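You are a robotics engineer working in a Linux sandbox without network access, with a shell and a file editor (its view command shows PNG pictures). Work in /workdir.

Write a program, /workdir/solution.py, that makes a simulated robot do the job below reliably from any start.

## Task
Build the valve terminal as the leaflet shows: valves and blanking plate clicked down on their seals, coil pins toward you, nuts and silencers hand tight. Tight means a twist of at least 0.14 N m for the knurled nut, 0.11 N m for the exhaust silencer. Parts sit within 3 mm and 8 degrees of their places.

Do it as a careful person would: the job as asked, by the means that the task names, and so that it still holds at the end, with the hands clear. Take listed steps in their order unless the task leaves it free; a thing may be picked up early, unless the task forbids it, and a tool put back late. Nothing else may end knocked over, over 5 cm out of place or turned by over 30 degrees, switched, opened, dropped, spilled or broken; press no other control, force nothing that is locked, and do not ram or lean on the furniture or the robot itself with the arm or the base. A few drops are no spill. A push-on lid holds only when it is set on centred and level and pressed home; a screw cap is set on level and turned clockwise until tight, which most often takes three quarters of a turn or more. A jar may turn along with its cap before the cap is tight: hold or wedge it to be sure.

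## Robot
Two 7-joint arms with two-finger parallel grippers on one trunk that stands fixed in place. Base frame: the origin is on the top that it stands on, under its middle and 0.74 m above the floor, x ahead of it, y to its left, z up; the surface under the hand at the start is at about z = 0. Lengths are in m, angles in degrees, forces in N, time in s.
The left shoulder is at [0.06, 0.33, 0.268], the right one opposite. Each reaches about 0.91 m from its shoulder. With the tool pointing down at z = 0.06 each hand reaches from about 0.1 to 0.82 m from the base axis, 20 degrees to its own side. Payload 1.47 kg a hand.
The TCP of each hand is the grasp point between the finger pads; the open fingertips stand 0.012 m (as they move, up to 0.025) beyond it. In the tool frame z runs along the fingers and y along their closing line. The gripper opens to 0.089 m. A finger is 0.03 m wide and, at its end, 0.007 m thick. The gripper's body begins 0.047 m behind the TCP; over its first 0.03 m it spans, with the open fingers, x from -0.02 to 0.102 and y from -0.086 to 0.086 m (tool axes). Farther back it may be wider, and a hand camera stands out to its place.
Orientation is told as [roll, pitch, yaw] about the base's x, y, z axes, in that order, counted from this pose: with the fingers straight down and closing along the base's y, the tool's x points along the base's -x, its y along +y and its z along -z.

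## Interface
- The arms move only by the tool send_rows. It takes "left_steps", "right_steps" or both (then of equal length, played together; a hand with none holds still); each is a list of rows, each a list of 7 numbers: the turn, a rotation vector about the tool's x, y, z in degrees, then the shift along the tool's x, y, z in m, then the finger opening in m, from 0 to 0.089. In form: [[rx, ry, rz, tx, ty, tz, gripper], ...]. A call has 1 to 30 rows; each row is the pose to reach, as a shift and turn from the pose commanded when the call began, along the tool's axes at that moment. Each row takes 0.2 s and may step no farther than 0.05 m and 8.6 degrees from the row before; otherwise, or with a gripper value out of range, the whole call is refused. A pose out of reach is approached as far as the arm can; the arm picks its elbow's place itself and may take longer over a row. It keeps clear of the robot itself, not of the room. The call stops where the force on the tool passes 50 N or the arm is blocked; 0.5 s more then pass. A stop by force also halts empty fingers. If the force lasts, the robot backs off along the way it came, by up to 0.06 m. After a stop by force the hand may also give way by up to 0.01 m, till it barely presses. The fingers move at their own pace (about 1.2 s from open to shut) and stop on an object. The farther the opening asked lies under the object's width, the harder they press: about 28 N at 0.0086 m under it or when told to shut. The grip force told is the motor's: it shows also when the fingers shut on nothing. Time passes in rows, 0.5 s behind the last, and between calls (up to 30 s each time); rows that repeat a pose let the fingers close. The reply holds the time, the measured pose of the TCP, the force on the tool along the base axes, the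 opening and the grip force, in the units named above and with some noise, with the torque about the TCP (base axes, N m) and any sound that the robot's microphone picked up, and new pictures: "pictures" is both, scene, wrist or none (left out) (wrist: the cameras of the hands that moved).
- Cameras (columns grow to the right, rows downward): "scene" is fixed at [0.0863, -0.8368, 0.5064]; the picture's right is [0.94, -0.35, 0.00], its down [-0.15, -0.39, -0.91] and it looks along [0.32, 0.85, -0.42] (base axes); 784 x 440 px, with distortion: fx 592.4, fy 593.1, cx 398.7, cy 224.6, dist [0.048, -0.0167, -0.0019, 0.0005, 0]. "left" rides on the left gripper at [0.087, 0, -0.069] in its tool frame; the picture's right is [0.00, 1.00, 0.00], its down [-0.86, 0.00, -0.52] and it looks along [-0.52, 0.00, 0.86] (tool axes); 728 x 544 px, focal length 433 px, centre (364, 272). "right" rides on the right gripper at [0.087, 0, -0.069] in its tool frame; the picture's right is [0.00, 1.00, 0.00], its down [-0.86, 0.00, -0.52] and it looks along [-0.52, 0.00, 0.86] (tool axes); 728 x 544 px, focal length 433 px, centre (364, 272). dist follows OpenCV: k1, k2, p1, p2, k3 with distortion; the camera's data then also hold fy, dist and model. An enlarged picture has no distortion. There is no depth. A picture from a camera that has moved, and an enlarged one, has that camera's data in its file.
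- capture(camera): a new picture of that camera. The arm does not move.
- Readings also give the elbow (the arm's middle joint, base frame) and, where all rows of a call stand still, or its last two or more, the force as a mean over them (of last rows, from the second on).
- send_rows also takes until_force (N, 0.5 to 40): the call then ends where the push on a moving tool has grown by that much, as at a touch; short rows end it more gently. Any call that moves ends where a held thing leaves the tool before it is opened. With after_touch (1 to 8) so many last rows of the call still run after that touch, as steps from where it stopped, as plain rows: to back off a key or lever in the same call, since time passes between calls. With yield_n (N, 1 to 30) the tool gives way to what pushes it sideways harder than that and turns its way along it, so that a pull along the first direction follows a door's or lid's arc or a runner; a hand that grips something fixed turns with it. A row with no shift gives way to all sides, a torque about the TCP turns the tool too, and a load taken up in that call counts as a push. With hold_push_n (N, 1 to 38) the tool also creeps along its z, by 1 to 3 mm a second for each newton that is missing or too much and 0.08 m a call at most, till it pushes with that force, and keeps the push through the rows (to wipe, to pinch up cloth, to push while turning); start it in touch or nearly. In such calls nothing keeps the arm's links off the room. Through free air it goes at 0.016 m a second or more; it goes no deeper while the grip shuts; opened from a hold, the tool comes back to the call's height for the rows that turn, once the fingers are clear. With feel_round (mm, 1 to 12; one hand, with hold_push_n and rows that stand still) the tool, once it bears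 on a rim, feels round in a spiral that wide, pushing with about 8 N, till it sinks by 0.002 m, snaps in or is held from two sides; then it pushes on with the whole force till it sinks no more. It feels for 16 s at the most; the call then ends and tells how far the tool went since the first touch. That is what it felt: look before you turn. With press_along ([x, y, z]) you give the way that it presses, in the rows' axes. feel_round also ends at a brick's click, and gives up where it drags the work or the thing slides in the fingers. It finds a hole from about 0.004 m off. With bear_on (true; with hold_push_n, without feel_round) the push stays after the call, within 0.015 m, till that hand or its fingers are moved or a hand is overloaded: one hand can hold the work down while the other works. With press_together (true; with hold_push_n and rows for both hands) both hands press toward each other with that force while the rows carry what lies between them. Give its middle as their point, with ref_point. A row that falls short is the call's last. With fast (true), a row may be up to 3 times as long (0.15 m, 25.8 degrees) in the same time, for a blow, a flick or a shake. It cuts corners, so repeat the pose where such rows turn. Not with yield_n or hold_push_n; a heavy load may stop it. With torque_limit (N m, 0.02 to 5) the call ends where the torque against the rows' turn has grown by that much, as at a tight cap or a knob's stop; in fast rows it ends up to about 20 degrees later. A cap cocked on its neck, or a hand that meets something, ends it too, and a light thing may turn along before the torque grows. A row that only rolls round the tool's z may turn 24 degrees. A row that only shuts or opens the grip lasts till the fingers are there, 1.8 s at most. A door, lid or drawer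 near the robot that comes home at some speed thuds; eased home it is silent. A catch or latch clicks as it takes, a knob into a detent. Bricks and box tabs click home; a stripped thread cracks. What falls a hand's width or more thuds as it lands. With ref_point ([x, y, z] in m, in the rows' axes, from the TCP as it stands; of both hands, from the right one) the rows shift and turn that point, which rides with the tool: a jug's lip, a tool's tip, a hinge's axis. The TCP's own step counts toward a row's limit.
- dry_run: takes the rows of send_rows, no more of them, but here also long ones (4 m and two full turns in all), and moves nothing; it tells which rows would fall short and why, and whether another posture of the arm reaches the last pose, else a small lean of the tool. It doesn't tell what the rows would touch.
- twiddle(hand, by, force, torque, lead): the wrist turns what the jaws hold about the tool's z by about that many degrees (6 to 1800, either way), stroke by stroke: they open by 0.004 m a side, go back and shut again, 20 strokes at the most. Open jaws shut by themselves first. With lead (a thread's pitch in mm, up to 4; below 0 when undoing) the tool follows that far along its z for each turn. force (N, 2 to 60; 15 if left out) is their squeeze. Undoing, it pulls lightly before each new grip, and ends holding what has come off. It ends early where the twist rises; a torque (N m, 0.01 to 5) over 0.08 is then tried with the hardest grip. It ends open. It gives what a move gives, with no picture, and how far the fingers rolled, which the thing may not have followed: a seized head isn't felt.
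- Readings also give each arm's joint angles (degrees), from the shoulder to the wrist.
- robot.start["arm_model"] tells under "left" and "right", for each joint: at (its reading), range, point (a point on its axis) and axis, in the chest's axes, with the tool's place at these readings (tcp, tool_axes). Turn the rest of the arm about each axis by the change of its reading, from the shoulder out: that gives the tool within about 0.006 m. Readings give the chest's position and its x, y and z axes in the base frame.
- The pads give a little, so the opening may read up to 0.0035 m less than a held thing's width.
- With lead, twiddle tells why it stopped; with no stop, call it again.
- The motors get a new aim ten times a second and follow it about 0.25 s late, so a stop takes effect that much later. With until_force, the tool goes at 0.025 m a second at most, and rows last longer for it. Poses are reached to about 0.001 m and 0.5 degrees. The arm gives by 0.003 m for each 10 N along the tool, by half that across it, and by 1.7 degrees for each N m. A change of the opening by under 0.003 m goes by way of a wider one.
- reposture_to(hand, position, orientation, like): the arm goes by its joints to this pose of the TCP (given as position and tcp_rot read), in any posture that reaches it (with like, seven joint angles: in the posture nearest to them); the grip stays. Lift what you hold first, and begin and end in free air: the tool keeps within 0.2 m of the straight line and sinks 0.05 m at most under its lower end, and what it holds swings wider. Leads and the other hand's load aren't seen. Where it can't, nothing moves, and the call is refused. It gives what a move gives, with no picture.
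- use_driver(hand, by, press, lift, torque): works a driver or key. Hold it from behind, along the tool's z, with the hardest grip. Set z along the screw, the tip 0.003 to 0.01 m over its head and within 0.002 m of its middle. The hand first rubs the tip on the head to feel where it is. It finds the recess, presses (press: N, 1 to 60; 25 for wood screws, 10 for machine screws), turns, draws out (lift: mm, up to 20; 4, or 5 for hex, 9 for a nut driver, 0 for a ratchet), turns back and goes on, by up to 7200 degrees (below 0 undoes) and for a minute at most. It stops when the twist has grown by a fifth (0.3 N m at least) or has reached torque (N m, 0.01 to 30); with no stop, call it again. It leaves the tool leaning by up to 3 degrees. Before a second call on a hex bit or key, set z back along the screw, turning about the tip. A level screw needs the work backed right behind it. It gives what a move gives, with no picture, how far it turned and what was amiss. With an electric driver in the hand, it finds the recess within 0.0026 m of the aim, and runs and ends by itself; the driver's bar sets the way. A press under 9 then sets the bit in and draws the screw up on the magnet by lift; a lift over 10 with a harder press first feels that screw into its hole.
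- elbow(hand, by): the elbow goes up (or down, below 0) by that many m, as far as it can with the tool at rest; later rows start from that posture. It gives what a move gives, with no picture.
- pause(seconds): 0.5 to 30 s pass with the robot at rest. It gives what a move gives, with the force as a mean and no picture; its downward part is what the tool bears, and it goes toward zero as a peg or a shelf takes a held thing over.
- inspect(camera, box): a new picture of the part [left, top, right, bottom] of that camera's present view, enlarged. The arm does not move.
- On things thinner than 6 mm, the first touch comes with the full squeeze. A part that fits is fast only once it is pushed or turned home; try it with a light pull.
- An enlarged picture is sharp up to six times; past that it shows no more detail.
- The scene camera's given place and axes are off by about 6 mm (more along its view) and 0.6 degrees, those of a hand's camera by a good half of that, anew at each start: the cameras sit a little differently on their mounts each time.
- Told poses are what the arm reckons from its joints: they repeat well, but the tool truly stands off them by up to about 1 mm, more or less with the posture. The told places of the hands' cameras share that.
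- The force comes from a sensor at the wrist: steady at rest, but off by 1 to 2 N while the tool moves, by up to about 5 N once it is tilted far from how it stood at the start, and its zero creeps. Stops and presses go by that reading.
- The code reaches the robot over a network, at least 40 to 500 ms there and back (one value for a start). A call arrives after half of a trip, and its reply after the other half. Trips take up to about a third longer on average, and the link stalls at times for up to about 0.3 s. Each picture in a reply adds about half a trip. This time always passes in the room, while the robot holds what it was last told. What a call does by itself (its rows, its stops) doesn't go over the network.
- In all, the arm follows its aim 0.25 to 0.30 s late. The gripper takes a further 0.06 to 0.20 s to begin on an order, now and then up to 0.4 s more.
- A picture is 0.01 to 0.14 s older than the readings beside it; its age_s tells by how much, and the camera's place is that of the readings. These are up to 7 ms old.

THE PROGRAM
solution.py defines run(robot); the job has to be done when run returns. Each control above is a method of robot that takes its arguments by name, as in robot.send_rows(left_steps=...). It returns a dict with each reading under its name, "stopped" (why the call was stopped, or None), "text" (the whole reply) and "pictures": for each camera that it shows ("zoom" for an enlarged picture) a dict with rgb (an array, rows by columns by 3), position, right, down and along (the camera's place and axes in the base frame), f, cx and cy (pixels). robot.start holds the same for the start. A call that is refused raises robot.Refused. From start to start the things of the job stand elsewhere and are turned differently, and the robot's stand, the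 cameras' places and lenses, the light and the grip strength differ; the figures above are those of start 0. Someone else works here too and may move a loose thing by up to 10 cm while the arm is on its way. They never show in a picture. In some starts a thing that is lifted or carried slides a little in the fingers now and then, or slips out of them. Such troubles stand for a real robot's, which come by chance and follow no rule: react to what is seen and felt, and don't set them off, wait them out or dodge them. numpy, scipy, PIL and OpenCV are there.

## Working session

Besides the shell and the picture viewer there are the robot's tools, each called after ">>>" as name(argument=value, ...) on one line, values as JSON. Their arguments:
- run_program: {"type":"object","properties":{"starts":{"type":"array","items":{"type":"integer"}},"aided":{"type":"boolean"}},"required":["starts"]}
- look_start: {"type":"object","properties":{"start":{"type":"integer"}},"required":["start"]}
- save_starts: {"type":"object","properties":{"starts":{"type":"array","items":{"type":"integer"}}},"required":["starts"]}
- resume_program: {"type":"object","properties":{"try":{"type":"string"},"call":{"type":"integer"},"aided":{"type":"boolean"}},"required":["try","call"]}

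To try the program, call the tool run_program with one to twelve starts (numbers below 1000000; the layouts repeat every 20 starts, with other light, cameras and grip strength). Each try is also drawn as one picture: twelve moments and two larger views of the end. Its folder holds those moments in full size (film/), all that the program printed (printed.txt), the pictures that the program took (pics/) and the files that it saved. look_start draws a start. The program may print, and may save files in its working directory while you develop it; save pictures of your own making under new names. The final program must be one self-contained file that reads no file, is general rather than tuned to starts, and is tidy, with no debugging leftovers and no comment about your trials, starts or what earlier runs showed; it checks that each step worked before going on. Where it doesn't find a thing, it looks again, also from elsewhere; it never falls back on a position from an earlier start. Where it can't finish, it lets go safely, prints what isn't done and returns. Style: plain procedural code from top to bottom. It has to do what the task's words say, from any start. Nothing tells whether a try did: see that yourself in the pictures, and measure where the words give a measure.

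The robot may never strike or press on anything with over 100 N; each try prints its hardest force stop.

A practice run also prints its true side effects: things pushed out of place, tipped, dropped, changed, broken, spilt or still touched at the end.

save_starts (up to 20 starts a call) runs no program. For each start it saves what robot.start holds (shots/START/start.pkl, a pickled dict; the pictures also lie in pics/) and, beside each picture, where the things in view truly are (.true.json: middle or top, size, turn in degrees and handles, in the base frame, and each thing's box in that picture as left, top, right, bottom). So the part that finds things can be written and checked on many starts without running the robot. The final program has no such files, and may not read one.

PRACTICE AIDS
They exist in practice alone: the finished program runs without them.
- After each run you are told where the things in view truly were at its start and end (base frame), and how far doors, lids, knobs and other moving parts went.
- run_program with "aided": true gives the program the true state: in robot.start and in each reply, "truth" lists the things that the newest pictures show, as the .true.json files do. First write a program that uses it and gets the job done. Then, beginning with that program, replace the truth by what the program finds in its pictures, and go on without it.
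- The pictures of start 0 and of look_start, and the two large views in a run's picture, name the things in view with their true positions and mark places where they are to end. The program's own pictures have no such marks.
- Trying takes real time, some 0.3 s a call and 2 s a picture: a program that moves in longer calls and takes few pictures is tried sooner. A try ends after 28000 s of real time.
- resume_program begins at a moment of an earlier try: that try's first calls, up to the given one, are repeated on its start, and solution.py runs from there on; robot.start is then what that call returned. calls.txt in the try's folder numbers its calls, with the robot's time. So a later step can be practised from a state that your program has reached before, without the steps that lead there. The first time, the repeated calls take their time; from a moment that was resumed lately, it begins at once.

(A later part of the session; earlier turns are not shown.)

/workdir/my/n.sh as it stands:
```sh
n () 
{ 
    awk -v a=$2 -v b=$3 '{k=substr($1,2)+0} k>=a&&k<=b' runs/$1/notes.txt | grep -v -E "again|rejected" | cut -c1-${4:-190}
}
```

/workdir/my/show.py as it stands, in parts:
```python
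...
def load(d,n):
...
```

>>> run_program(starts=[20,21,22,25,26,29,31,35])

```text
start 20: the program ran to its end; ended at 775 s after 395 calls; force stops 0; side effects: none; picture: runs/013_start20/film.png
truly, at the start (base frame, m): seal plate middle [0.22, 0.094, 0.012], turned -90.0 degrees; solenoid coil middle [0.407, -0.164, 0.014], turned -32.0 degrees; seal plate middle [0.22, 0.032, 0.012], turned -90.0 degrees; solenoid coil middle [0.284, -0.281, 0.014], turned 153.0 degrees; seal plate middle [0.22, -0.03, 0.012], turned -90.0 degrees; seal plate middle [0.22, -0.092, 0.012], turned -90.0 degrees; solenoid coil middle [0.099, -0.237, 0.014], turned 2.0 degrees; seal plate middle [0.22, -0.154, 0.012], turned -90.0 degrees; solenoid coil middle [0.356, -0.233, 0.014], turned 1.0 degrees; switching valve middle [0.407, 0.185, 0.033], turned 59.0 degrees; knurled nut middle [0.137, -0.051, 0.006], turned -52.0 degrees; switching valve middle [0.21, 0.366, 0.033], turned -127.0 degrees; knurled nut middle [0.13, -0.163, 0.006], turned -179.0 degrees; blanking plate middle [0.323, 0.176, 0.009], turned 35.0 degrees; switching valve middle [0.489, 0.241, 0.033], turned -108.0 degrees; knurled nut middle [0.456, 0.106, 0.006], turned 89.0 degrees
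truly, at the end (base frame, m): seal plate middle [0.34, -0.102, 0.032], turned -90.0 degrees; solenoid coil middle [0.347, 0.041, 0.078], turned -90.0 degrees; seal plate middle [0.34, 0.042, 0.032], turned -89.0 degrees; solenoid coil middle [0.346, -0.067, 0.078], turned -90.0 degrees; seal plate middle [0.34, 0.006, 0.032], turned -91.0 degrees; seal plate middle [0.34, -0.03, 0.032], turned -89.0 degrees; solenoid coil middle [0.099, -0.237, 0.014], turned 2.0 degrees; seal plate middle [0.34, -0.066, 0.032], turned -89.0 degrees; solenoid coil middle [0.346, 0.006, 0.078], turned -90.0 degrees; switching valve middle [0.34, 0.042, 0.068], turned -90.0 degrees; knurled nut middle [0.137, -0.051, 0.006], turned -52.0 degrees; switching valve middle [0.34, 0.006, 0.068], turned -90.0 degrees; knurled nut middle [0.13, -0.163, 0.006], turned -179.0 degrees; blanking plate middle [0.34, -0.03, 0.044], turned -90.0 degrees; switching valve middle [0.34, -0.066, 0.068], turned -91.0 degrees; knurled nut middle [0.456, 0.106, 0.006], turned 89.0 degrees
Not done: black coil, grey nut, grey nut, grey nut, grey nut, brown silencer, brown silencer

start 21: the program ran to its end; ended at 1316 s after 693 calls; force stops 0; side effects: none; picture: runs/013_start21/film.png
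truly, at the start (base frame, m): seal plate middle [0.2, 0.204, 0.012], turned -88.0 degrees; solenoid coil middle [0.237, -0.178, 0.014], turned -34.0 degrees; seal plate middle [0.202, 0.142, 0.012], turned -88.0 degrees; solenoid coil middle [0.23, -0.304, 0.014], turned 168.0 degrees; seal plate middle [0.204, 0.08, 0.012], turned -88.0 degrees; seal plate middle [0.206, 0.018, 0.012], turned -88.0 degrees; solenoid coil middle [0.575, -0.201, 0.014], turned -71.0 degrees; seal plate middle [0.207, -0.044, 0.012], turned -88.0 degrees; solenoid coil middle [0.276, -0.111, 0.014], turned 138.0 degrees; switching valve middle [0.265, 0.052, 0.033], turned -9.0 degrees; knurled nut middle [0.411, -0.081, 0.006], turned -63.0 degrees; switching valve middle [0.423, 0.152, 0.033], turned -163.0 degrees; knurled nut middle [0.145, -0.008, 0.006], turned 1.0 degrees; blanking plate middle [0.452, 0.373, 0.009], turned -58.0 degrees; switching valve middle [0.415, 0.3, 0.033], turned -117.0 degrees; knurled nut middle [0.52, -0.213, 0.006], turned 56.0 degrees
truly, at the end (base frame, m): seal plate middle [0.34, -0.002, 0.032], turned -90.0 degrees; solenoid coil middle [0.347, 0.106, 0.078], turned -91.0 degrees; seal plate middle [0.34, 0.142, 0.032], turned -90.0 degrees; solenoid coil middle [0.346, -0.002, 0.078], turned -89.0 degrees; solenoid coil middle [0.346, 0.034, 0.078], turned -92.0 degrees; solenoid coil middle [0.346, 0.142, 0.078], turned -91.0 degrees; switching valve middle [0.34, 0.142, 0.068], turned -92.0 degrees; knurled nut middle [0.349, 0.142, 0.097], turned -66.0 degrees; switching valve middle [0.34, 0.106, 0.068], turned -92.0 degrees; knurled nut middle [0.349, 0.034, 0.097], turned -56.0 degrees; blanking plate middle [0.34, 0.07, 0.044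], turned -90.0 degrees; switching valve middle [0.34, 0.034, 0.068], turned -92.0 degrees; knurled nut middle [0.349, 0.106, 0.097], turned 83.0 degrees; switching valve middle [0.34, -0.002, 0.068], turned -88.0 degrees; knurled nut middle [0.102, 0.172, 0.006], turned 3.0 degrees; exhaust silencer middle [0.468, -0.003, 0.026], turned 168.0 degrees
Not done: grey nut, brown silencer, brown silencer

start 22: the program ran to its end; ended at 1041 s after 361 calls; force stops 0; side effects: none; picture: runs/013_start22/film.png
truly, at the start (base frame, m): seal plate middle [0.286, 0.198, 0.012], turned -94.0 degrees; solenoid coil middle [0.216, -0.232, 0.014], turned -42.0 degrees; seal plate middle [0.282, 0.136, 0.012], turned -94.0 degrees; solenoid coil middle [0.088, 0.077, 0.014], turned 67.0 degrees; seal plate middle [0.277, 0.074, 0.012], turned -94.0 degrees; seal plate middle [0.273, 0.012, 0.012], turned -94.0 degrees; solenoid coil middle [0.462, -0.024, 0.014], turned -139.0 degrees; seal plate middle [0.268, -0.05, 0.012], turned -94.0 degrees; solenoid coil middle [0.489, -0.309, 0.014], turned 126.0 degrees; switching valve middle [0.199, 0.185, 0.033], turned -122.0 degrees; knurled nut middle [0.186, 0.353, 0.006], turned -143.0 degrees; switching valve middle [0.24, 0.4, 0.033], turned 3.0 degrees; knurled nut middle [0.296, 0.367, 0.006], turned 27.0 degrees; blanking plate middle [0.44, 0.289, 0.009], turned -38.0 degrees; switching valve middle [0.438, 0.476, 0.033], turned -23.0 degrees; knurled nut middle [0.187, 0.058, 0.006], turned -45.0 degrees
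truly, at the end (base frame, m): seal plate middle [0.39, -0.002, 0.032], turned -88.0 degrees; solenoid coil middle [0.216, -0.232, 0.014], turned -42.0 degrees; seal plate middle [0.39, 0.142, 0.032], turned -89.0 degrees; solenoid coil middle [0.088, 0.077, 0.014], turned 67.0 degrees; seal plate middle [0.39, 0.106, 0.032], turned -90.0 degrees; seal plate middle [0.39, 0.07, 0.032], turned -90.0 degrees; solenoid coil middle [0.462, -0.024, 0.014], turned -139.0 degrees; seal plate middle [0.39, 0.034, 0.032], turned -89.0 degrees; solenoid coil middle [0.489, -0.309, 0.014], turned 126.0 degrees; switching valve middle [0.199, 0.185, 0.033], turned -122.0 degrees; knurled nut middle [0.186, 0.353, 0.006], turned -143.0 degrees; switching valve middle [0.24, 0.4, 0.033], turned 3.0 degrees; knurled nut middle [0.296, 0.367, 0.006], turned 27.0 degrees; blanking plate middle [0.44, 0.289, 0.009], turned -38.0 degrees; switching valve middle [0.438, 0.476, 0.033], turned -23.0 degrees; knurled nut middle [0.187, 0.058, 0.006], turned -45.0 degrees
Not done: grey blank, yellow valve, green valve, red valve, blue valve, black coil, black coil, black coil, black coil, grey nut, grey nut, grey nut, grey nut, brown silencer, brown silencer

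start 25: the simulator could not run this start; take another

start 26: the program ran to its end; ended at 1690 s after 539 calls; force stops 0; side effects: none; picture: runs/013_start26/film.png
truly, at the start (base frame, m): seal plate middle [0.28, 0.138, 0.012], turned -87.0 degrees; solenoid coil middle [0.345, -0.176, 0.014], turned 172.0 degrees; seal plate middle [0.283, 0.076, 0.012], turned -87.0 degrees; solenoid coil middle [0.352, -0.293, 0.014], turned -68.0 degrees; seal plate middle [0.287, 0.015, 0.012], turned -87.0 degrees; seal plate middle [0.29, -0.047, 0.012], turned -87.0 degrees; solenoid coil middle [0.275, -0.237, 0.014], turned 103.0 degrees; seal plate middle [0.294, -0.109, 0.012], turned -87.0 degrees; solenoid coil middle [0.474, -0.123, 0.014], turned 39.0 degrees; switching valve middle [0.381, 0.146, 0.033], turned -44.0 degrees; knurled nut middle [0.357, 0.09, 0.006], turned 178.0 degrees; switching valve middle [0.235, 0.26, 0.033], turned 6.0 degrees; knurled nut middle [0.509, -0.253, 0.006], turned -96.0 degrees; blanking plate middle [0.562, 0.197, 0.009], turned -26.0 degrees; switching valve middle [0.455, 0.148, 0.033], turned -144.0 degrees; knurled nut middle [0.496, -0.048, 0.006], turned 36.0 degrees
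truly, at the end (base frame, m): seal plate middle [0.39, -0.151, 0.032], turned -90.0 degrees; solenoid coil middle [0.396, -0.044, 0.078], turned -91.0 degrees; solenoid coil middle [0.397, -0.152, 0.078], turned -92.0 degrees; seal plate middle [0.39, -0.008, 0.032], turned -90.0 degrees; solenoid coil middle [0.395, -0.115, 0.078], turned -90.0 degrees; solenoid coil middle [0.395, -0.008, 0.078], turned -91.0 degrees; switching valve middle [0.39, -0.008, 0.068], turned -92.0 degrees; knurled nut middle [0.399, -0.044, 0.097], turned 168.0 degrees; switching valve middle [0.39, -0.044, 0.068], turned -92.0 degrees; knurled nut middle [0.399, -0.116, 0.097], turned -93.0 degrees; blanking plate middle [0.39, -0.08, 0.044], turned -90.0 degrees; switching valve middle [0.39, -0.116, 0.068], turned -92.0 degrees; knurled nut middle [0.399, -0.008, 0.097], turned 50.0 degrees; switching valve middle [0.39, -0.152, 0.068], turned -92.0 degrees; knurled nut middle [0.399, -0.152, 0.097], turned -136.0 degrees; exhaust silencer middle [0.39, 0.042, 0.046], turned 85.0 degrees
The terminal is built.

start 29: the simulator could not run this start; take another

start 31: the program ran to its end; ended at 1743 s after 626 calls; force stops 0; side effects: none; picture: runs/013_start31/film.png
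truly, at the start (base frame, m): seal plate middle [0.275, 0.216, 0.012], turned -90.0 degrees; solenoid coil middle [0.342, -0.161, 0.014], turned -173.0 degrees; seal plate middle [0.274, 0.154, 0.012], turned -90.0 degrees; solenoid coil middle [0.463, -0.009, 0.014], turned 134.0 degrees; seal plate middle [0.274, 0.092, 0.012], turned -90.0 degrees; seal plate middle [0.274, 0.03, 0.012], turned -90.0 degrees; solenoid coil middle [0.204, -0.069, 0.014], turned 148.0 degrees; seal plate middle [0.273, -0.032, 0.012], turned -90.0 degrees; solenoid coil middle [0.529, -0.22, 0.014], turned 43.0 degrees; switching valve middle [0.166, 0.352, 0.033], turned 141.0 degrees; knurled nut middle [0.183, 0.091, 0.006], turned -1.0 degrees; switching valve middle [0.483, 0.212, 0.033], turned 73.0 degrees; knurled nut middle [0.328, 0.158, 0.006], turned 67.0 degrees; blanking plate middle [0.471, 0.121, 0.009], turned 171.0 degrees; switching valve middle [0.172, 0.147, 0.033], turned 88.0 degrees; knurled nut middle [0.254, -0.101, 0.006], turned 114.0 degrees
truly, at the end (base frame, m): solenoid coil middle [0.396, 0.084, 0.078], turned -90.0 degrees; solenoid coil middle [0.396, 0.192, 0.078], turned -92.0 degrees; solenoid coil middle [0.397, 0.156, 0.078], turned -88.0 degrees; seal plate middle [0.39, 0.048, 0.032], turned -90.0 degrees; solenoid coil middle [0.397, 0.048, 0.078], turned -89.0 degrees; switching valve middle [0.39, 0.192, 0.068], turned -92.0 degrees; knurled nut middle [0.399, 0.084, 0.097], turned 16.0 degrees; switching valve middle [0.39, 0.156, 0.068], turned -92.0 degrees; knurled nut middle [0.399, 0.192, 0.097], turned 40.0 degrees; blanking plate middle [0.39, 0.12, 0.044], turned -90.0 degrees; switching valve middle [0.39, 0.084,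 0.068], turned -92.0 degrees; knurled nut middle [0.4, 0.048, 0.097], turned 125.0 degrees; switching valve middle [0.39, 0.048, 0.068], turned -92.0 degrees; knurled nut middle [0.399, 0.156, 0.097], turned -171.0 degrees; exhaust silencer middle [0.39, 0.242, 0.046], turned 45.0 degrees; exhaust silencer middle [0.39, -0.002, 0.046], turned -170.0 degrees
The terminal is built.

start 35: the program ran to its end; ended at 1817 s after 687 calls; force stops 0; side effects: none; picture: runs/013_start35/film.png
truly, at the start (base frame, m): seal plate middle [0.221, 0.042, 0.012], turned -94.0 degrees; solenoid coil middle [0.325, -0.437, 0.014], turned -18.0 degrees; seal plate middle [0.217, -0.02, 0.012], turned -94.0 degrees; solenoid coil middle [0.144, -0.28, 0.014], turned -50.0 degrees; seal plate middle [0.212, -0.081, 0.012], turned -94.0 degrees; seal plate middle [0.207, -0.143, 0.012], turned -94.0 degrees; solenoid coil middle [0.189, -0.363, 0.014], turned 134.0 degrees; seal plate middle [0.203, -0.205, 0.012], turned -94.0 degrees; solenoid coil middle [0.422, -0.184, 0.014], turned -14.0 degrees; switching valve middle [0.378, 0.118, 0.033], turned 23.0 degrees; knurled nut middle [0.275, -0.116, 0.006], turned -161.0 degrees; switching valve middle [0.179, 0.218, 0.033], turned 67.0 degrees; knurled nut middle [0.248, 0.135, 0.006], turned -55.0 degrees; blanking plate middle [0.456, 0.263, 0.009], turned -92.0 degrees; switching valve middle [0.139, -0.023, 0.033], turned 178.0 degrees; knurled nut middle [0.406, -0.049, 0.006], turned 166.0 degrees
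truly, at the end (base frame, m): seal plate middle [0.34, -0.152, 0.032], turned -89.0 degrees; solenoid coil middle [0.347, -0.116, 0.078], turned -91.0 degrees; solenoid coil middle [0.347, -0.044, 0.078], turned -91.0 degrees; solenoid coil middle [0.346, -0.152, 0.078], turned -90.0 degrees; solenoid coil middle [0.347, -0.007, 0.078], turned -91.0 degrees; switching valve middle [0.34, -0.008, 0.068], turned -92.0 degrees; knurled nut middle [0.349, -0.044, 0.097], turned 57.0 degrees; switching valve middle [0.34, -0.044, 0.068], turned -92.0 degrees; knurled nut middle [0.349, -0.116, 0.097], turned -81.0 degrees; blanking plate middle [0.34, -0.08, 0.044], turned -90.0 degrees; switching valve middle [0.34, -0.116, 0.068], turned -92.0 degrees; knurled nut middle [0.349, -0.008, 0.097], turned -113.0 degrees; switching valve middle [0.34, -0.152, 0.068], turned -92.0 degrees; knurled nut middle [0.349, -0.152, 0.097], turned -6.0 degrees; exhaust silencer middle [0.34, 0.042, 0.046], turned 73.0 degrees; exhaust silencer middle [0.34, -0.202, 0.046], turned -30.0 degrees
The terminal is built.
```

```bash
cd /workdir; ls runs | grep 013; python3 my/sum.py 013_start{20,21,22,26,31,35} | cut -c1-300; . my/n.sh; tail -12 runs/013_start20/notes.txt | cut -c1-330;  tail -8 runs/013_start21/notes.txt | cut -c1-330; ls runs/013_start25 runs/013_start29 | head
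```

```text
013_start20
013_start21
013_start22
013_start25
013_start26
013_start29
013_start31
013_start35
runs/013_start20
  #175 7:valve t384 | dry*6 P D
  #235 9:valve t509 | dry*42 P D
  #372 13:coil t751 | dry*22
runs/013_start21
  #217 9:valve t375 | dry*4 P D
  #338 13:coil t579 | dry*10 D
  #407 15:nut t820 | P dry*64 D
  #514 16:nut t1064 | dry*69 D
  #611 17:nut t1273 | dry*81
runs/013_start22
  #29 0:seal t42 | D*2
  #165 5:blank t291 | lost-sil ex.27/.27 ex.00/.05 D lost-nut ex.25/.25 ex.02/.03 ex.39/.40 lost-sil ex.23/.25 lost-coi ex.11/.16 ex.23/.25 lost-nut*2 ex.06/.05 ex.04/.04 ex.00/.00 ex.00/.01 ex.07/.09 ex.16/.16 ex.13/.17
runs/013_start26
  #180 7:valve t337 | dry*6 D
  #280 11:coil t543 | R aside ex.71 D
  #327 12:coil t644 | dry*3 D
runs/013_start31
  #154 6:valve t255 | dry*85 P D
  #303 8:valve t469 | dry*2 D
  #346 10:coil t556 | D nohold ex.71 D
runs/013_start35
  #164 7:valve t266 | dry*35 P D*2
  #240 8:valve t404 | dry*2 P D
  #280 9:valve t484 | dry*10 P D
  #354 11:coil t611 | dry*15 P D
  #404 12:coil t686 | dry*14 P D
  #454 13:coil t776 | D*3
  #568 17:nut t1344 | P D
#384 dry left hand would fall short: row 5, 6, 7, 8, 9, 10 (row 5: the arm would meet the other arm; short by 0.06 m and 1.0 degrees; another posture of the arm reaches the last pose)
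#385 dry left hand would fall short: row 5, 6, 7, 8, 9, 10 (row 5: the arm would meet the other arm; short by 0.06 m and 1.0 degrees; another posture of the arm reaches the last pose)
#386 dry right hand would fall short: row 5, 6, 7, 8 (row 5: the arm would meet the robot's body; short by 0.122 m and 0.0 degrees; another posture of the arm reaches the last pose)
#387 dry right hand would fall short: row 5, 6, 7, 8 (row 5: the arm would meet the robot's body; short by 0.122 m and 0.0 degrees; another posture of the arm reaches the last pose)
#388 dry left hand would fall short: row 5, 6, 7 (row 5: the arm would meet the other arm; short by 0.063 m and 1.0 degrees; no clear posture reaches the last pose from here; it does with the tool turned by [-29.0, 8.0, 0.0] degrees about the base axes)
#389 dry left hand would fall short: row 5, 6, 7 (row 5: the arm would meet the other arm; short by 0.063 m and 1.0 degrees; no clear posture reaches the last pose from here; it does with the tool turned by [-29.0, 8.0, 0.0] degrees about the base axes)
#390 dry left hand would fall short: row 5, 6, 7 (row 5: the arm would meet the other arm; short by 0.064 m and 0.0 degrees; no clear posture reaches the last pose from here; it does with the tool turned by [-29.0, -8.0, 0.0] degrees about the base axes)
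#391 dry left hand would fall short: row 5, 6, 7 (row 5: the arm would meet the other arm; short by 0.064 m and 0.0 degrees; no clear posture reaches the last pose from here; it does with the tool turned by [-29.0, -8.0, 0.0] degrees about the base axes)
#392 dry right hand would fall short: row 5, 6 (row 5: the arm would meet the robot's body; short by 0.123 m and 0.0 degrees; no clear posture reaches the last pose from here; it does with the tool turned by [-13.0, -8.0, 0.0] degrees about the base axes)
#393 dry right hand would fall short: row 5, 6 (row 5: the arm would meet the robot's body; short by 0.123 m and 0.0 degrees; no clear posture reaches the last pose from here; it does with the tool turned by [-13.0, -8.0, 0.0] degrees about the base axes)
#394 dry right hand would fall short: row 5, 6 (row 5: the arm would meet the robot's body; short by 0.129 m and 0.0 degrees; no clear posture reaches the last pose from here; it does with the tool turned by [-13.0, 7.0, 0.0] degrees about the base axes)
#395 dry right hand would fall short: row 5, 6 (row 5: the arm would meet the robot's body; short by 0.129 m and 0.0 degrees; no clear posture reaches the last pose from here; it does with the tool turned by [-13.0, 7.0, 0.0] degrees about the base axes)
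#686 dry right hand would fall short: row 5, 6, 7, 8, 9, 10 (row 5: the arm would meet the other arm; short by 0.051 m and 6.0 degrees; another posture of the arm reaches the last pose)
#687 dry right hand would fall short: row 5, 6, 7, 8, 9, 10 (row 5: the arm would meet the other arm; short by 0.051 m and 6.0 degrees; another posture of the arm reaches the last pose)
#688 dry right hand would fall short: row 5, 6, 7, 8, 9, 10 (row 5: the arm would meet the other arm; short by 0.051 m and 6.0 degrees; another posture of the arm reaches the last pose)
#689 dry right hand would fall short: row 4, 5, 6, 7, 8 (row 4: the arm would meet the other arm; short by 0.031 m and 5.0 degrees; another posture of the arm reaches the last pose)
#690 dry right hand would fall short: row 4, 5, 6, 7, 8 (row 4: the arm would meet the other arm; short by 0.031 m and 5.0 degrees; another posture of the arm reaches the last pose)
#691 dry right hand would fall short: row 4, 5, 6, 7, 8 (row 4: the arm would meet the other arm; short by 0.031 m and 5.0 degrees; another posture of the arm reaches the last pose)
#692 dry right hand would fall short: row 4, 5, 6, 7, 8 (row 4: the arm would meet the other arm; short by 0.031 m and 5.0 degrees; another posture of the arm reaches the last pose)
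#693 dry right hand would fall short: row 4, 5, 6, 7, 8 (row 4: the arm would meet the other arm; short by 0.031 m and 5.0 degrees; another posture of the arm reaches the last pose)
runs/013_start25:
cp00.pkl
cp01.pkl
cp02.pkl
cp03.pkl
cp04.pkl
cp05.pkl
notes.txt
pics
printed.txt
```

```bash
cd /workdir; . my/n.sh; for s in 25 29; do tail -5 runs/013_start$s/notes.txt | cut -c1-200; tail -2 runs/013_start$s/trace.txt | cut -c1-200;  cat runs/013_start$s/printed.txt; ls -lt --time-style=full-iso runs/013_start$s | head -3; done; n 013_start22 0 40 150 | head -40;  grep -E "^#(16[5-9]|17[0-9]) " runs/013_start22/notes.txt | cut -c1-150 | head -40
```

```text
#150    again nut grey 0.58 <414.7 287.7 0.0 y-0>
#150 found blank grey 0.39 <485.7 366.1 0.0 y33> True
#150 found blank grey 0.38 <424.3 -153.3 0.0 y1> False
#156    again nut grey 0.50 <414.5 287.1 0.0 y-0>
#156 examined blank [485.7 366.1 12.0] 0.35 <485.0 366.0 0.0 y27> 
153 296.9 left <511.1 368.7 171.1 y-175> [0.53 0.50 1.1] w 88.8 0.1 F [-0.10 0.20 0.00] J [-13, 1, 8, 126, 0, 53, 0] {'fast': True} []
155 300.7 left <475.2 344.3 170.6 y65> [0.17 0.84 0.60] w 88.8 0.1 F [0.30 0.30 0.20] J [-8, -6, 6, 134, 0, 52, -117] {'fast': True} []
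total 1568
-rw-r--r-- 1 agent agent  8172 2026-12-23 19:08:47.776112332 +0000 notes.txt
-rw-r--r-- 1 agent agent 28959 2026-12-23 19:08:46.623830323 +0000 v156.pkl
#127    again silencer brown 0.58 <165.9 32.4 0.0 y-0>
#127    again nut grey 0.59 <178.8 193.5 0.0 y-0>
#127    again nut grey 0.52 <433.6 -64.0 0.0 y-0>
#127    again nut grey 0.52 <472.4 -59.3 0.0 y-0>
#127    again nut grey 0.51 <478.4 32.7 0.0 y-0>
126 213.2 right <379.9 97.8 249.7 y115> [-0.13 0.59 -0.30] w 88.4 0.1 F [-0.10 -0.10 0.00] J [5, 19, 55, 98, -16, 71, 129] {'fast': True} []
128 220.5 right <246.9 -598.9 302.0 y125> [-2.4 1.4 2.0] w 88.4 0.1 F [0.00 0.10 0.00] J [-30, -32, -19, 132, -10, 78, 10] {'fast': True} []
total 972
-rw-r--r-- 1 agent agent 10697 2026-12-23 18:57:12.360083000 +0000 trace.txt
-rw-r--r-- 1 agent agent  7285 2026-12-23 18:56:38.796081584 +0000 notes.txt
#2    > left hand out of reach, approached as far as the arm can: row 10 (row 10: the arm would meet the robot's body; short by 0.023 m and 16.0 degre
#4    > left hand out of reach, approached as far as the arm can: row 3 (row 3: the arm would meet the robot's body; short by 0.013 m and 10.0 degrees
#6    > left hand out of reach, approached as far as the arm can: row 1 (row 1: the arm would meet the robot's body; short by 0.015 m and 12.0 degrees
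#8    > left hand out of reach, approached as far as the arm can: row 1 (row 1: the arm would meet the robot's body; short by 0.025 m and 12.0 degrees
#12    > left hand out of reach, approached as far as the arm can: row 1 (row 1: joint 2, 7 at its end (1 is at the shoulder); short by 0.014 m and 11
#14    > left hand out of reach, approached as far as the arm can: row 1 (row 1: joint 2, 7 at its end (1 is at the shoulder); short by 0.012 m and 14
#15 mount left [-2.6 1.3 5.7] [0.12 0.04 0.12] [386.6 68.5 -0.21]
#16    > left hand out of reach, approached as far as the arm can: row 4 (row 4: the arm would meet the robot's body; short by 0.004 m and 0.0 degrees
#29 mount right [2.1 0.08 -0.02] [0.08 -0.25 -0.12] [390.3 70.5 -0.04]
#29 found seal orange 0.75 <277.8 74.3 10.3 y176> True
#29 found seal orange 0.75 <273.2 12.4 10.3 y-4> True
#29 found seal orange 0.75 <268.6 -49.4 10.3 y-4> True
#29 found seal orange 0.73 <284.4 196.2 10.3 y-5> True
#29 found seal orange 0.56 <279.8 135.1 10.3 y-4> True
#29 found valve yellow 0.50 <198.6 183.9 0.0 y-34> True
#29 found valve green 0.51 <240.3 400.6 0.0 y95> True
#29 found valve green 0.45 <235.2 427.3 0.0 y-84> True
#29 found valve blue 0.49 <367.1 400.5 0.0 y-165> True
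#29 found coil black 0.69 <217.4 -230.0 0.0 y46> True
#29 found coil black 0.69 <487.2 -311.0 0.0 y-144> True
#29 found coil black 0.67 <464.7 -26.3 0.0 y-49> True
#29 found coil black 0.66 <84.4 79.2 0.0 y158> True
#29 found silencer brown 0.57 <339.5 46.5 0.0 y-0> True
#29 found silencer brown 0.40 <458.7 108.0 0.0 y-0> True
#29 found blank grey 0.45 <440.1 289.5 0.0 y52> True
#29 found nut grey 0.57 <186.0 353.9 0.0 y-0> True
#29 found nut grey 0.56 <188.0 58.4 0.0 y-0> True
#29 found nut grey 0.53 <297.0 367.9 0.0 y-0> True
#29 ===== 0 seal orange t 42.6 real 66
#32 plan left direct 1.3 w 48 <279.8 135.1 10.3 y-4> <279.8 135.1 30.1 y86> <388.6 141.5 49.8 y90> <388.6 141.5 30.0 y-0> 4.5
#34 close look True True [5.8 1.8 0.00] 0.82 
#35 plan left direct 6.3 w 30 <285.6 136.8 10.3 y-4> <285.6 136.8 36.2 y176> <388.6 141.5 55.9 y180> <388.6 141.5 30.0 y-0> 4.5
#37 close look True True [-4.2 3.2 0.00] 0.05 
#40 held 0.41 1.0 change [1.8 -1.6 0.00] [-0.00 0.02 -0.44] [0.24]
#165 marks 0.84 [3.8 -2.2 -0.23]
#165 sits 0.85 1.0 [-0.15 0.08 -0.30] [0.18 1.2 1.8] 
#165 ===== 5 blank grey t 291.0 real 1024
#171    again valve yellow 0.47 <198.3 183.9 0.0 y-31>
#171    again coil black 0.42 <466.2 -28.1 0.0 y-50>
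#171 lost silencer brown 0.30 <340.9 49.8 0.0 y-0>
#171    again silencer brown 0.35 <458.5 103.2 0.0 y-0>
#171    again blank grey 0.44 <440.8 290.4 0.0 y53>
#171    again nut grey 0.45 <185.9 57.9 0.0 y-0>
#177    again valve yellow 0.42 <203.4 182.5 0.0 y-31>
#177    again coil black 0.41 <460.0 -27.2 0.0 y-49>
#177    again coil black 0.59 <83.4 79.1 0.0 y157>
#177    again silencer brown 0.34 <458.8 103.8 0.0 y-0>
#177    again blank grey 0.43 <441.1 290.0 0.0 y52>
#177    again nut grey 0.43 <185.7 58.1 0.0 y-0>
#177 rejected silencer brown 0.26 <340.4 49.9 0.0 y-0> True
#177 suspects [[339.0 46.7 36.0] [589.0 24.7 76.0] [573.0 22.7 84.0] [561.0 22.7 92.0]]
```

```bash
cd /workdir; grep "=====" runs/013_start31/notes.txt | awk '{printf "%s:%s t%s r%s | ", $3,$4,$7,$9}'; echo; . my/n.sh; n 013_start20 372 384 250 | cut -c1-230; grep -h " dry " runs/013_*/notes.txt | sed -E 's/.*\(row [0-9]+: ([^;]*);.*/\1/' | sort | uniq -c; python3 - <<'E'
import pickle
s=pickle.load(open('/workdir/shots/0/start.pkl','rb'))
import pprint;pprint.pprint(s['arm_model'],width=170,compact=True)
E
```

```text
0:seal t54.4 r84 | 1:seal t98.9 r135 | 2:seal t124.4 r166 | 3:seal t152.4 r204 | 4:seal t181.4 r239 | 5:blank t211.9 r279 | 6:valve t255.4 r976 | 7:valve t430.3 r1699 | 8:valve t469.8 r1775 | 9:valve t520.2 r1868 | 10:coil t556.0 r1929 | 11:coil t659.6 r2086 | 12:coil t707.6 r2158 | 13:coil t766.6 r2277 | 14:nut t805.7 r2333 | 15:nut t989.2 r2642 | 16:nut t1172.3 r2930 | 17:nut t1346.9 r3229 | 18:silencer t1521.1 r3518 | 19:silencer t1626.9 r3653 | 
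#372 marks 0.80 [-0.17 -0.28 0.05]
#372 sits 0.97 1.0 [-0.25 -0.29 -0.23] [-0.23 0.94 0.35] 
#372 ===== 13 coil black t 751.4 real 2181
#374 dry left hand would fall short: row 5, 6, 7, 8, 9 (row 5: the arm would meet the other arm; short by 0.046 m and 2.0 degrees; another posture of the arm reaches the last pose)
#375 dry left hand would fall short: row 5, 6, 7, 8, 9 (row 5: the arm would meet the other arm; short by 0.046 m and 2.0 degrees; another posture of the arm reaches the last pose)
#376 dry left hand would fall short: row 5, 6, 7, 8, 9 (row 5: the arm would meet the other arm; short by 0.046 m and 2.0 degrees; another posture of the arm reaches the last pose)
#377 dry left hand would fall short: row 5, 6, 7, 8, 9 (row 5: the arm would meet the other arm; short by 0.046 m and 2.0 degrees; another posture of the arm reaches the last pose)
#378 dry left hand would fall short: row 5, 6, 7, 8, 9 (row 5: the arm would meet the other arm; short by 0.046 m and 2.0 degrees; another posture of the arm reaches the last pose)
#379 dry right hand would fall short: row 6 (row 6: the arm would meet the robot's body; short by 0.007 m and 0.0 degrees; another posture of the arm reaches the last pose)
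#380 dry right hand would fall short: row 6 (row 6: the arm would meet the robot's body; short by 0.007 m and 0.0 degrees; another posture of the arm reaches the last pose)
#381 dry right hand would fall short: row 6 (row 6: the arm would meet the robot's body; short by 0.007 m and 0.0 degrees; another posture of the arm reaches the last pose)
#382 dry right hand would fall short: row 6, 11, 12, 13 (row 6: the arm would meet the robot's body; short by 0.007 m and 0.0 degrees; another posture of the arm reaches the last pose)
#383 dry right hand would fall short: row 6, 11, 12, 13 (row 6: the arm would meet the robot's body; short by 0.007 m and 0.0 degrees; another posture of the arm reaches the last pose)
#384 dry left hand would fall short: row 5, 6, 7, 8, 9, 10 (row 5: the arm would meet the other arm; short by 0.06 m and 1.0 degrees; another posture of the arm reaches the last pose)
     92 joint 2, 4 at its end (1 is at the shoulder)
      6 joint 4, 7 at its end (1 is at the shoulder)
      9 the arm is stretched
    268 the arm would meet the other arm
     95 the arm would meet the robot's body
{'left': {'at': [48.02, -15.13, -9.6, 116.7, -2.56, 78.26, -140.69],
          'axis': [[0.0, 0.0, -1.0], [0.7434, 0.6688, 0.0], [0.1745, -0.194, -0.9654], [0.6253, 0.7792, -0.0435], [-0.758, 0.6196, 0.2039], [0.633, 0.7742, 0.0002],
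                   [0.0002, -0.0004, 1.0]],
          'point': [[0.06, 0.33, 0.0], [0.06, 0.33, 0.0], [0.0089, 0.3868, 0.2829], [0.0488, 0.3556, 0.2964], [0.3228, 0.136, 0.3024], [0.3228, 0.136, 0.3024],
                    [0.3816, 0.0879, 0.2053]],
          'range': [[-175.0, 175.0], [-116.0, 118.0], [-175.0, 175.0], [-3.0, 181.0], [-175.0, 175.0], [-95.0, 178.0], [-175.0, 175.0]],
          'slides': [False, False, False, False, False, False, False],
          'tcp': [0.3816, 0.088, 0.0555],
          'tool_axes': [[-1.0, -0.0007, 0.0002], [-0.0007, 1.0, 0.0004], [-0.0002, 0.0004, -1.0]]},
 'right': {'at': [78.98, -33.82, -48.28, 127.6, -25.16, 77.74, -138.28],
           'axis': [[0.0, 0.0, 1.0], [-0.9816, 0.1911, 0.0], [-0.1064, -0.5463, 0.8308], [-0.5348, 0.7358, 0.4154], [0.729, 0.6503, -0.2135], [-0.6656, 0.7463, 0.0001],
                    [-0.001, -0.0007, -1.0]],
           'point': [[0.06, -0.33, 0.0], [0.06, -0.33, 0.0], [0.0288, -0.4901, 0.2435], [0.0728, -0.4691, 0.2629], [0.3557, -0.261, 0.2583], [0.3557, -0.261, 0.2583],
                     [0.4123, -0.2104, 0.1612]],
           'range': [[-175.0, 175.0], [-116.0, 118.0], [-175.0, 175.0], [-3.0, 181.0], [-175.0, 175.0], [-95.0, 178.0], [-175.0, 175.0]],
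           'slides': [False, False, False, False, False, False, False],
           'tcp': [0.4121, -0.2105, 0.0114],
           'tool_axes': [[-1.0, -0.0002, 0.001], [-0.0002, 1.0, -0.0007], [-0.001, -0.0007, -1.0]]}}
```

```bash
cd /workdir; free -m; cat /sys/fs/cgroup/memory.max /sys/fs/cgroup/memory.peak /sys/fs/cgroup/memory.events 2>/dev/null; head -4 runs/013_start22/trace.txt | cut -c1-200; for s in 20 21 26 31 35; do head -2 runs/013_start$s/trace.txt | cut -c1-150; done; python3 - <<'E'
import pickle
for i in range(20):
    s=pickle.load(open(f'/workdir/shots/{i}/start.pkl','rb'))
    print(i,s['left_position'],[round(x) for x in s['left_joint angles']],s['right_position'],[round(x) for x in s['right_joint angles']],[round(x,2) for x in s['pictures']['scene']['position']])
E
```

```text
               total        used        free      shared  buff/cache   available
Mem:            3984         352        3654          13         204        3632
Swap:              0           0           0
1 4.9 right <250.0 -600.4 300.0 y125> [0.72 -0.08 0.00] w 88.8 0.2 F [0.20 -0.20 0.10] J [-41, -30, -11, 132, -6, 77, 6] {'fast': True} []
2 7.6 left <385.9 200.8 309.5 y-95> [25.9 120.8 -0.50] w 88.8 0.0 F [0.00 0.00 0.40] J [162, -106, -24, 116, -70, 156, -175] {'fast': True} ["left hand out of reach, approached as far as the arm can: 
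4 9.4 left <385.7 201.1 309.8 y-95> [-64.1 -100.4 -0.20] w 88.8 0.0 F [0.20 -0.10 0.20] J [162, -106, -24, 116, -70, 156, -175] {'fast': True} ["left hand out of reach, approached as far as the arm ca
6 10.6 left <385.7 201.1 309.8 y-95> [25.9 -100.6 9.8] w 88.8 0.1 F [0.20 -0.10 0.20] J [162, -106, -24, 116, -70, 156, -175] {'fast': True} ["left hand out of reach, approached as far as the arm can:
1 4.9 right <249.1 -600.2 300.2 y125> [-0.18 0.12 0.20] w 88.8 0.1 F [-0.40 -0.10 0.00] J [-11, -36, -33, 132, -19, 81, 19] {'fast': True} []
3 11.1 left <360.1 80.2 310.1 y-180> [0.10 0.20 0.10] w 88.8 0.1 F [0.00 0.10 -0.20] J [14, -19, 22, 121, 7, 77, 33] {'fast': True} []
1 4.8 right <249.2 -600.5 299.6 y125> [-0.08 -0.18 -0.40] w 88.7 0.0 F [0.30 -0.50 -0.30] J [-41, -30, -11, 132, -6, 77, 6] {'fast': True} []
2 8.8 left <359.9 79.8 309.9 y-180> [-0.10 -0.20 -0.10] w 88.7 0.1 F [-0.30 0.00 0.30] J [-5, -23, 38, 121, 14, 78, 27] {'fast': True} []
1 4.9 right <249.2 -600.6 300.6 y125> [-0.08 -0.28 0.60] w 88.8 0.0 F [0.00 0.50 0.10] J [-10, -37, -34, 131, -20, 81, 20] {'fast': True} []
3 11.1 left <360.2 80.2 309.5 y180> [0.20 0.20 -0.50] w 88.8 0.0 F [0.00 0.10 0.00] J [25, -17, 12, 121, 4, 76, 36] {'fast': True} []
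1 4.9 right <249.2 -600.5 300.3 y125> [-0.08 -0.18 0.30] w 88.8 0.1 F [0.50 0.00 -0.10] J [-21, -33, -27, 132, -14, 79, 14] {'fast': True} []
2 9.1 left <359.7 80.3 309.9 y180> [-0.30 0.30 -0.10] w 88.8 0.1 F [0.20 -0.40 -0.10] J [12, -19, 24, 121, 8, 77, 33] {'fast': True} []
1 4.8 right <249.8 -601.1 300.2 y125> [0.52 -0.78 0.20] w 88.7 0.0 F [-0.40 0.00 0.00] J [-11, -36, -33, 131, -19, 81, 20] {'fast': True} []
3 10.4 left <359.8 80.1 310.0 y180> [-0.20 0.10 0.00] w 88.7 0.1 F [0.40 -0.40 -0.10] J [36, -17, 3, 121, 1, 76, 39] {'fast': True} []
0 [0.3816, 0.0882, 0.3235] [48, -15, -10, 117, -3, 78, -141] [0.4122, -0.2104, 0.2794] [79, -34, -48, 128, -25, 78, -138] [np.float64(0.09), np.float64(-0.84), np.float64(0.51)]
1 [0.435, 0.4522, 0.3233] [-53, -19, 30, 118, 10, 79, 153] [0.3893, 0.04, 0.2918] [44, 3, 5, 103, 0, 74, -132] [np.float64(0.08), np.float64(0.93), np.float64(0.46)]
2 [0.4596, 0.361, 0.3002] [-32, -17, 24, 121, 7, 75, 169] [0.5625, -0.0585, 0.2733] [4, 21, 31, 85, -11, 77, -145] [np.float64(0.01), np.float64(0.9), np.float64(0.57)]
3 [0.4261, 0.2426, 0.2991] [74, -33, -47, 124, -24, 80, -144] [0.3856, -0.0678, 0.3066] [38, -12, 1, 117, 0, 75, -141] [np.float64(-0.03), np.float64(0.77), np.float64(0.46)]
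4 [0.3925, 0.2451, 0.348] [77, -40, -42, 121, -26, 92, -139] [0.383, -0.0812, 0.299] [44, -14, -6, 120, -2, 74, -141] [np.float64(0.13), np.float64(0.89), np.float64(0.43)]
5 [0.3837, 0.2589, 0.3015] [40, -32, -22, 132, -11, 78, -156] [0.4604, -0.047, 0.2654] [27, 3, 8, 108, 0, 70, -144] [np.float64(0.09), np.float64(-0.74), np.float64(0.51)]
6 [0.3691, 0.1289, 0.3435] [61, -23, -22, 119, -9, 83, -138] [0.4015, -0.2284, 0.2772] [77, -38, -47, 130, -28, 79, -138] [np.float64(0.15), np.float64(-0.93), np.float64(0.43)]
7 [0.4635, 0.266, 0.2527] [84, -34, -63, 124, -31, 75, -145] [0.4428, -0.1362, 0.259] [53, -10, -24, 121, -4, 68, -149] [np.float64(0.04), np.float64(0.77), np.float64(0.31)]
8 [0.3833, 0.2592, 0.3609] [83, -48, -43, 120, -31, 98, -134] [0.3879, -0.0533, 0.3093] [36, -10, 4, 114, 1, 76, -140] [np.float64(0.1), np.float64(-0.77), np.float64(0.73)]
9 [0.3802, 0.2643, 0.3107] [67, -42, -39, 130, -25, 86, -142] [0.3837, -0.0777, 0.3421] [42, -13, -4, 112, -1, 81, -141] [np.float64(0.04), np.float64(0.87), np.float64(0.54)]
10 [0.4695, 0.3532, 0.2784] [-60, -21, 49, 122, 17, 73, 162] [0.5271, -0.0848, 0.3573] [2, 12, 30, 83, -6, 87, -148] [np.float64(-0.02), np.float64(-0.04), np.float64(1.1)]
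11 [0.4571, 0.4487, 0.2664] [-54, -14, 34, 123, 8, 69, 156] [0.4345, -0.3302, 0.2668] [59, -32, -48, 129, -25, 75, -158] [np.float64(0.03), np.float64(0.91), np.float64(0.55)]
12 [0.3426, 0.4603, 0.3611] [-56, -35, 21, 124, 12, 89, 142] [0.4579, 0.0701, 0.2567] [41, 18, 5, 90, -2, 73, -134] [np.float64(-0.33), np.float64(1.3), np.float64(0.47)]
13 [0.3657, 0.1415, 0.3371] [61, -26, -23, 122, -10, 82, -138] [0.3944, -0.2421, 0.322] [75, -40, -43, 125, -26, 87, -139] [np.float64(0.12), np.float64(-0.98), np.float64(0.33)]
14 [0.3741, 0.4874, 0.3609] [-45, -25, 14, 118, 6, 86, 147] [0.4628, 0.0037, 0.3071] [31, 9, 10, 94, -2, 78, -139] [np.float64(0.05), np.float64(0.03), np.float64(1.04)]
15 [0.3565, 0.1619, 0.3594] [61, -29, -23, 120, -11, 87, -139] [0.4424, -0.2218, 0.3535] [97, -39, -56, 110, -32, 94, -135] [np.float64(0.02), np.float64(-0.18), np.float64(1.03)]
16 [0.3853, 0.0725, 0.3198] [47, -13, -7, 115, -2, 78, -140] [0.3683, -0.28, 0.3354] [71, -48, -40, 127, -28, 94, -139] [np.float64(-0.05), np.float64(-0.9), np.float64(0.48)]
17 [0.3961, 0.5044, 0.3496] [-62, -22, 27, 116, 10, 84, 143] [0.4617, 0.0315, 0.26] [34, 13, 9, 96, -2, 71, -137] [np.float64(0.02), np.float64(0.99), np.float64(0.36)]
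18 [0.3669, 0.137, 0.3108] [61, -25, -24, 125, -10, 78, -138] [0.4199, -0.1951, 0.2571] [81, -30, -51, 129, -24, 73, -138] [np.float64(0.04), np.float64(-0.89), np.float64(0.5)]
19 [0.3714, 0.1231, 0.3254] [61, -22, -22, 121, -8, 80, -138] [0.3502, -0.1754, 0.3366] [62, -33, -25, 126, -13, 85, -138] [np.float64(0.0), np.float64(-0.94), np.float64(0.45)]
```

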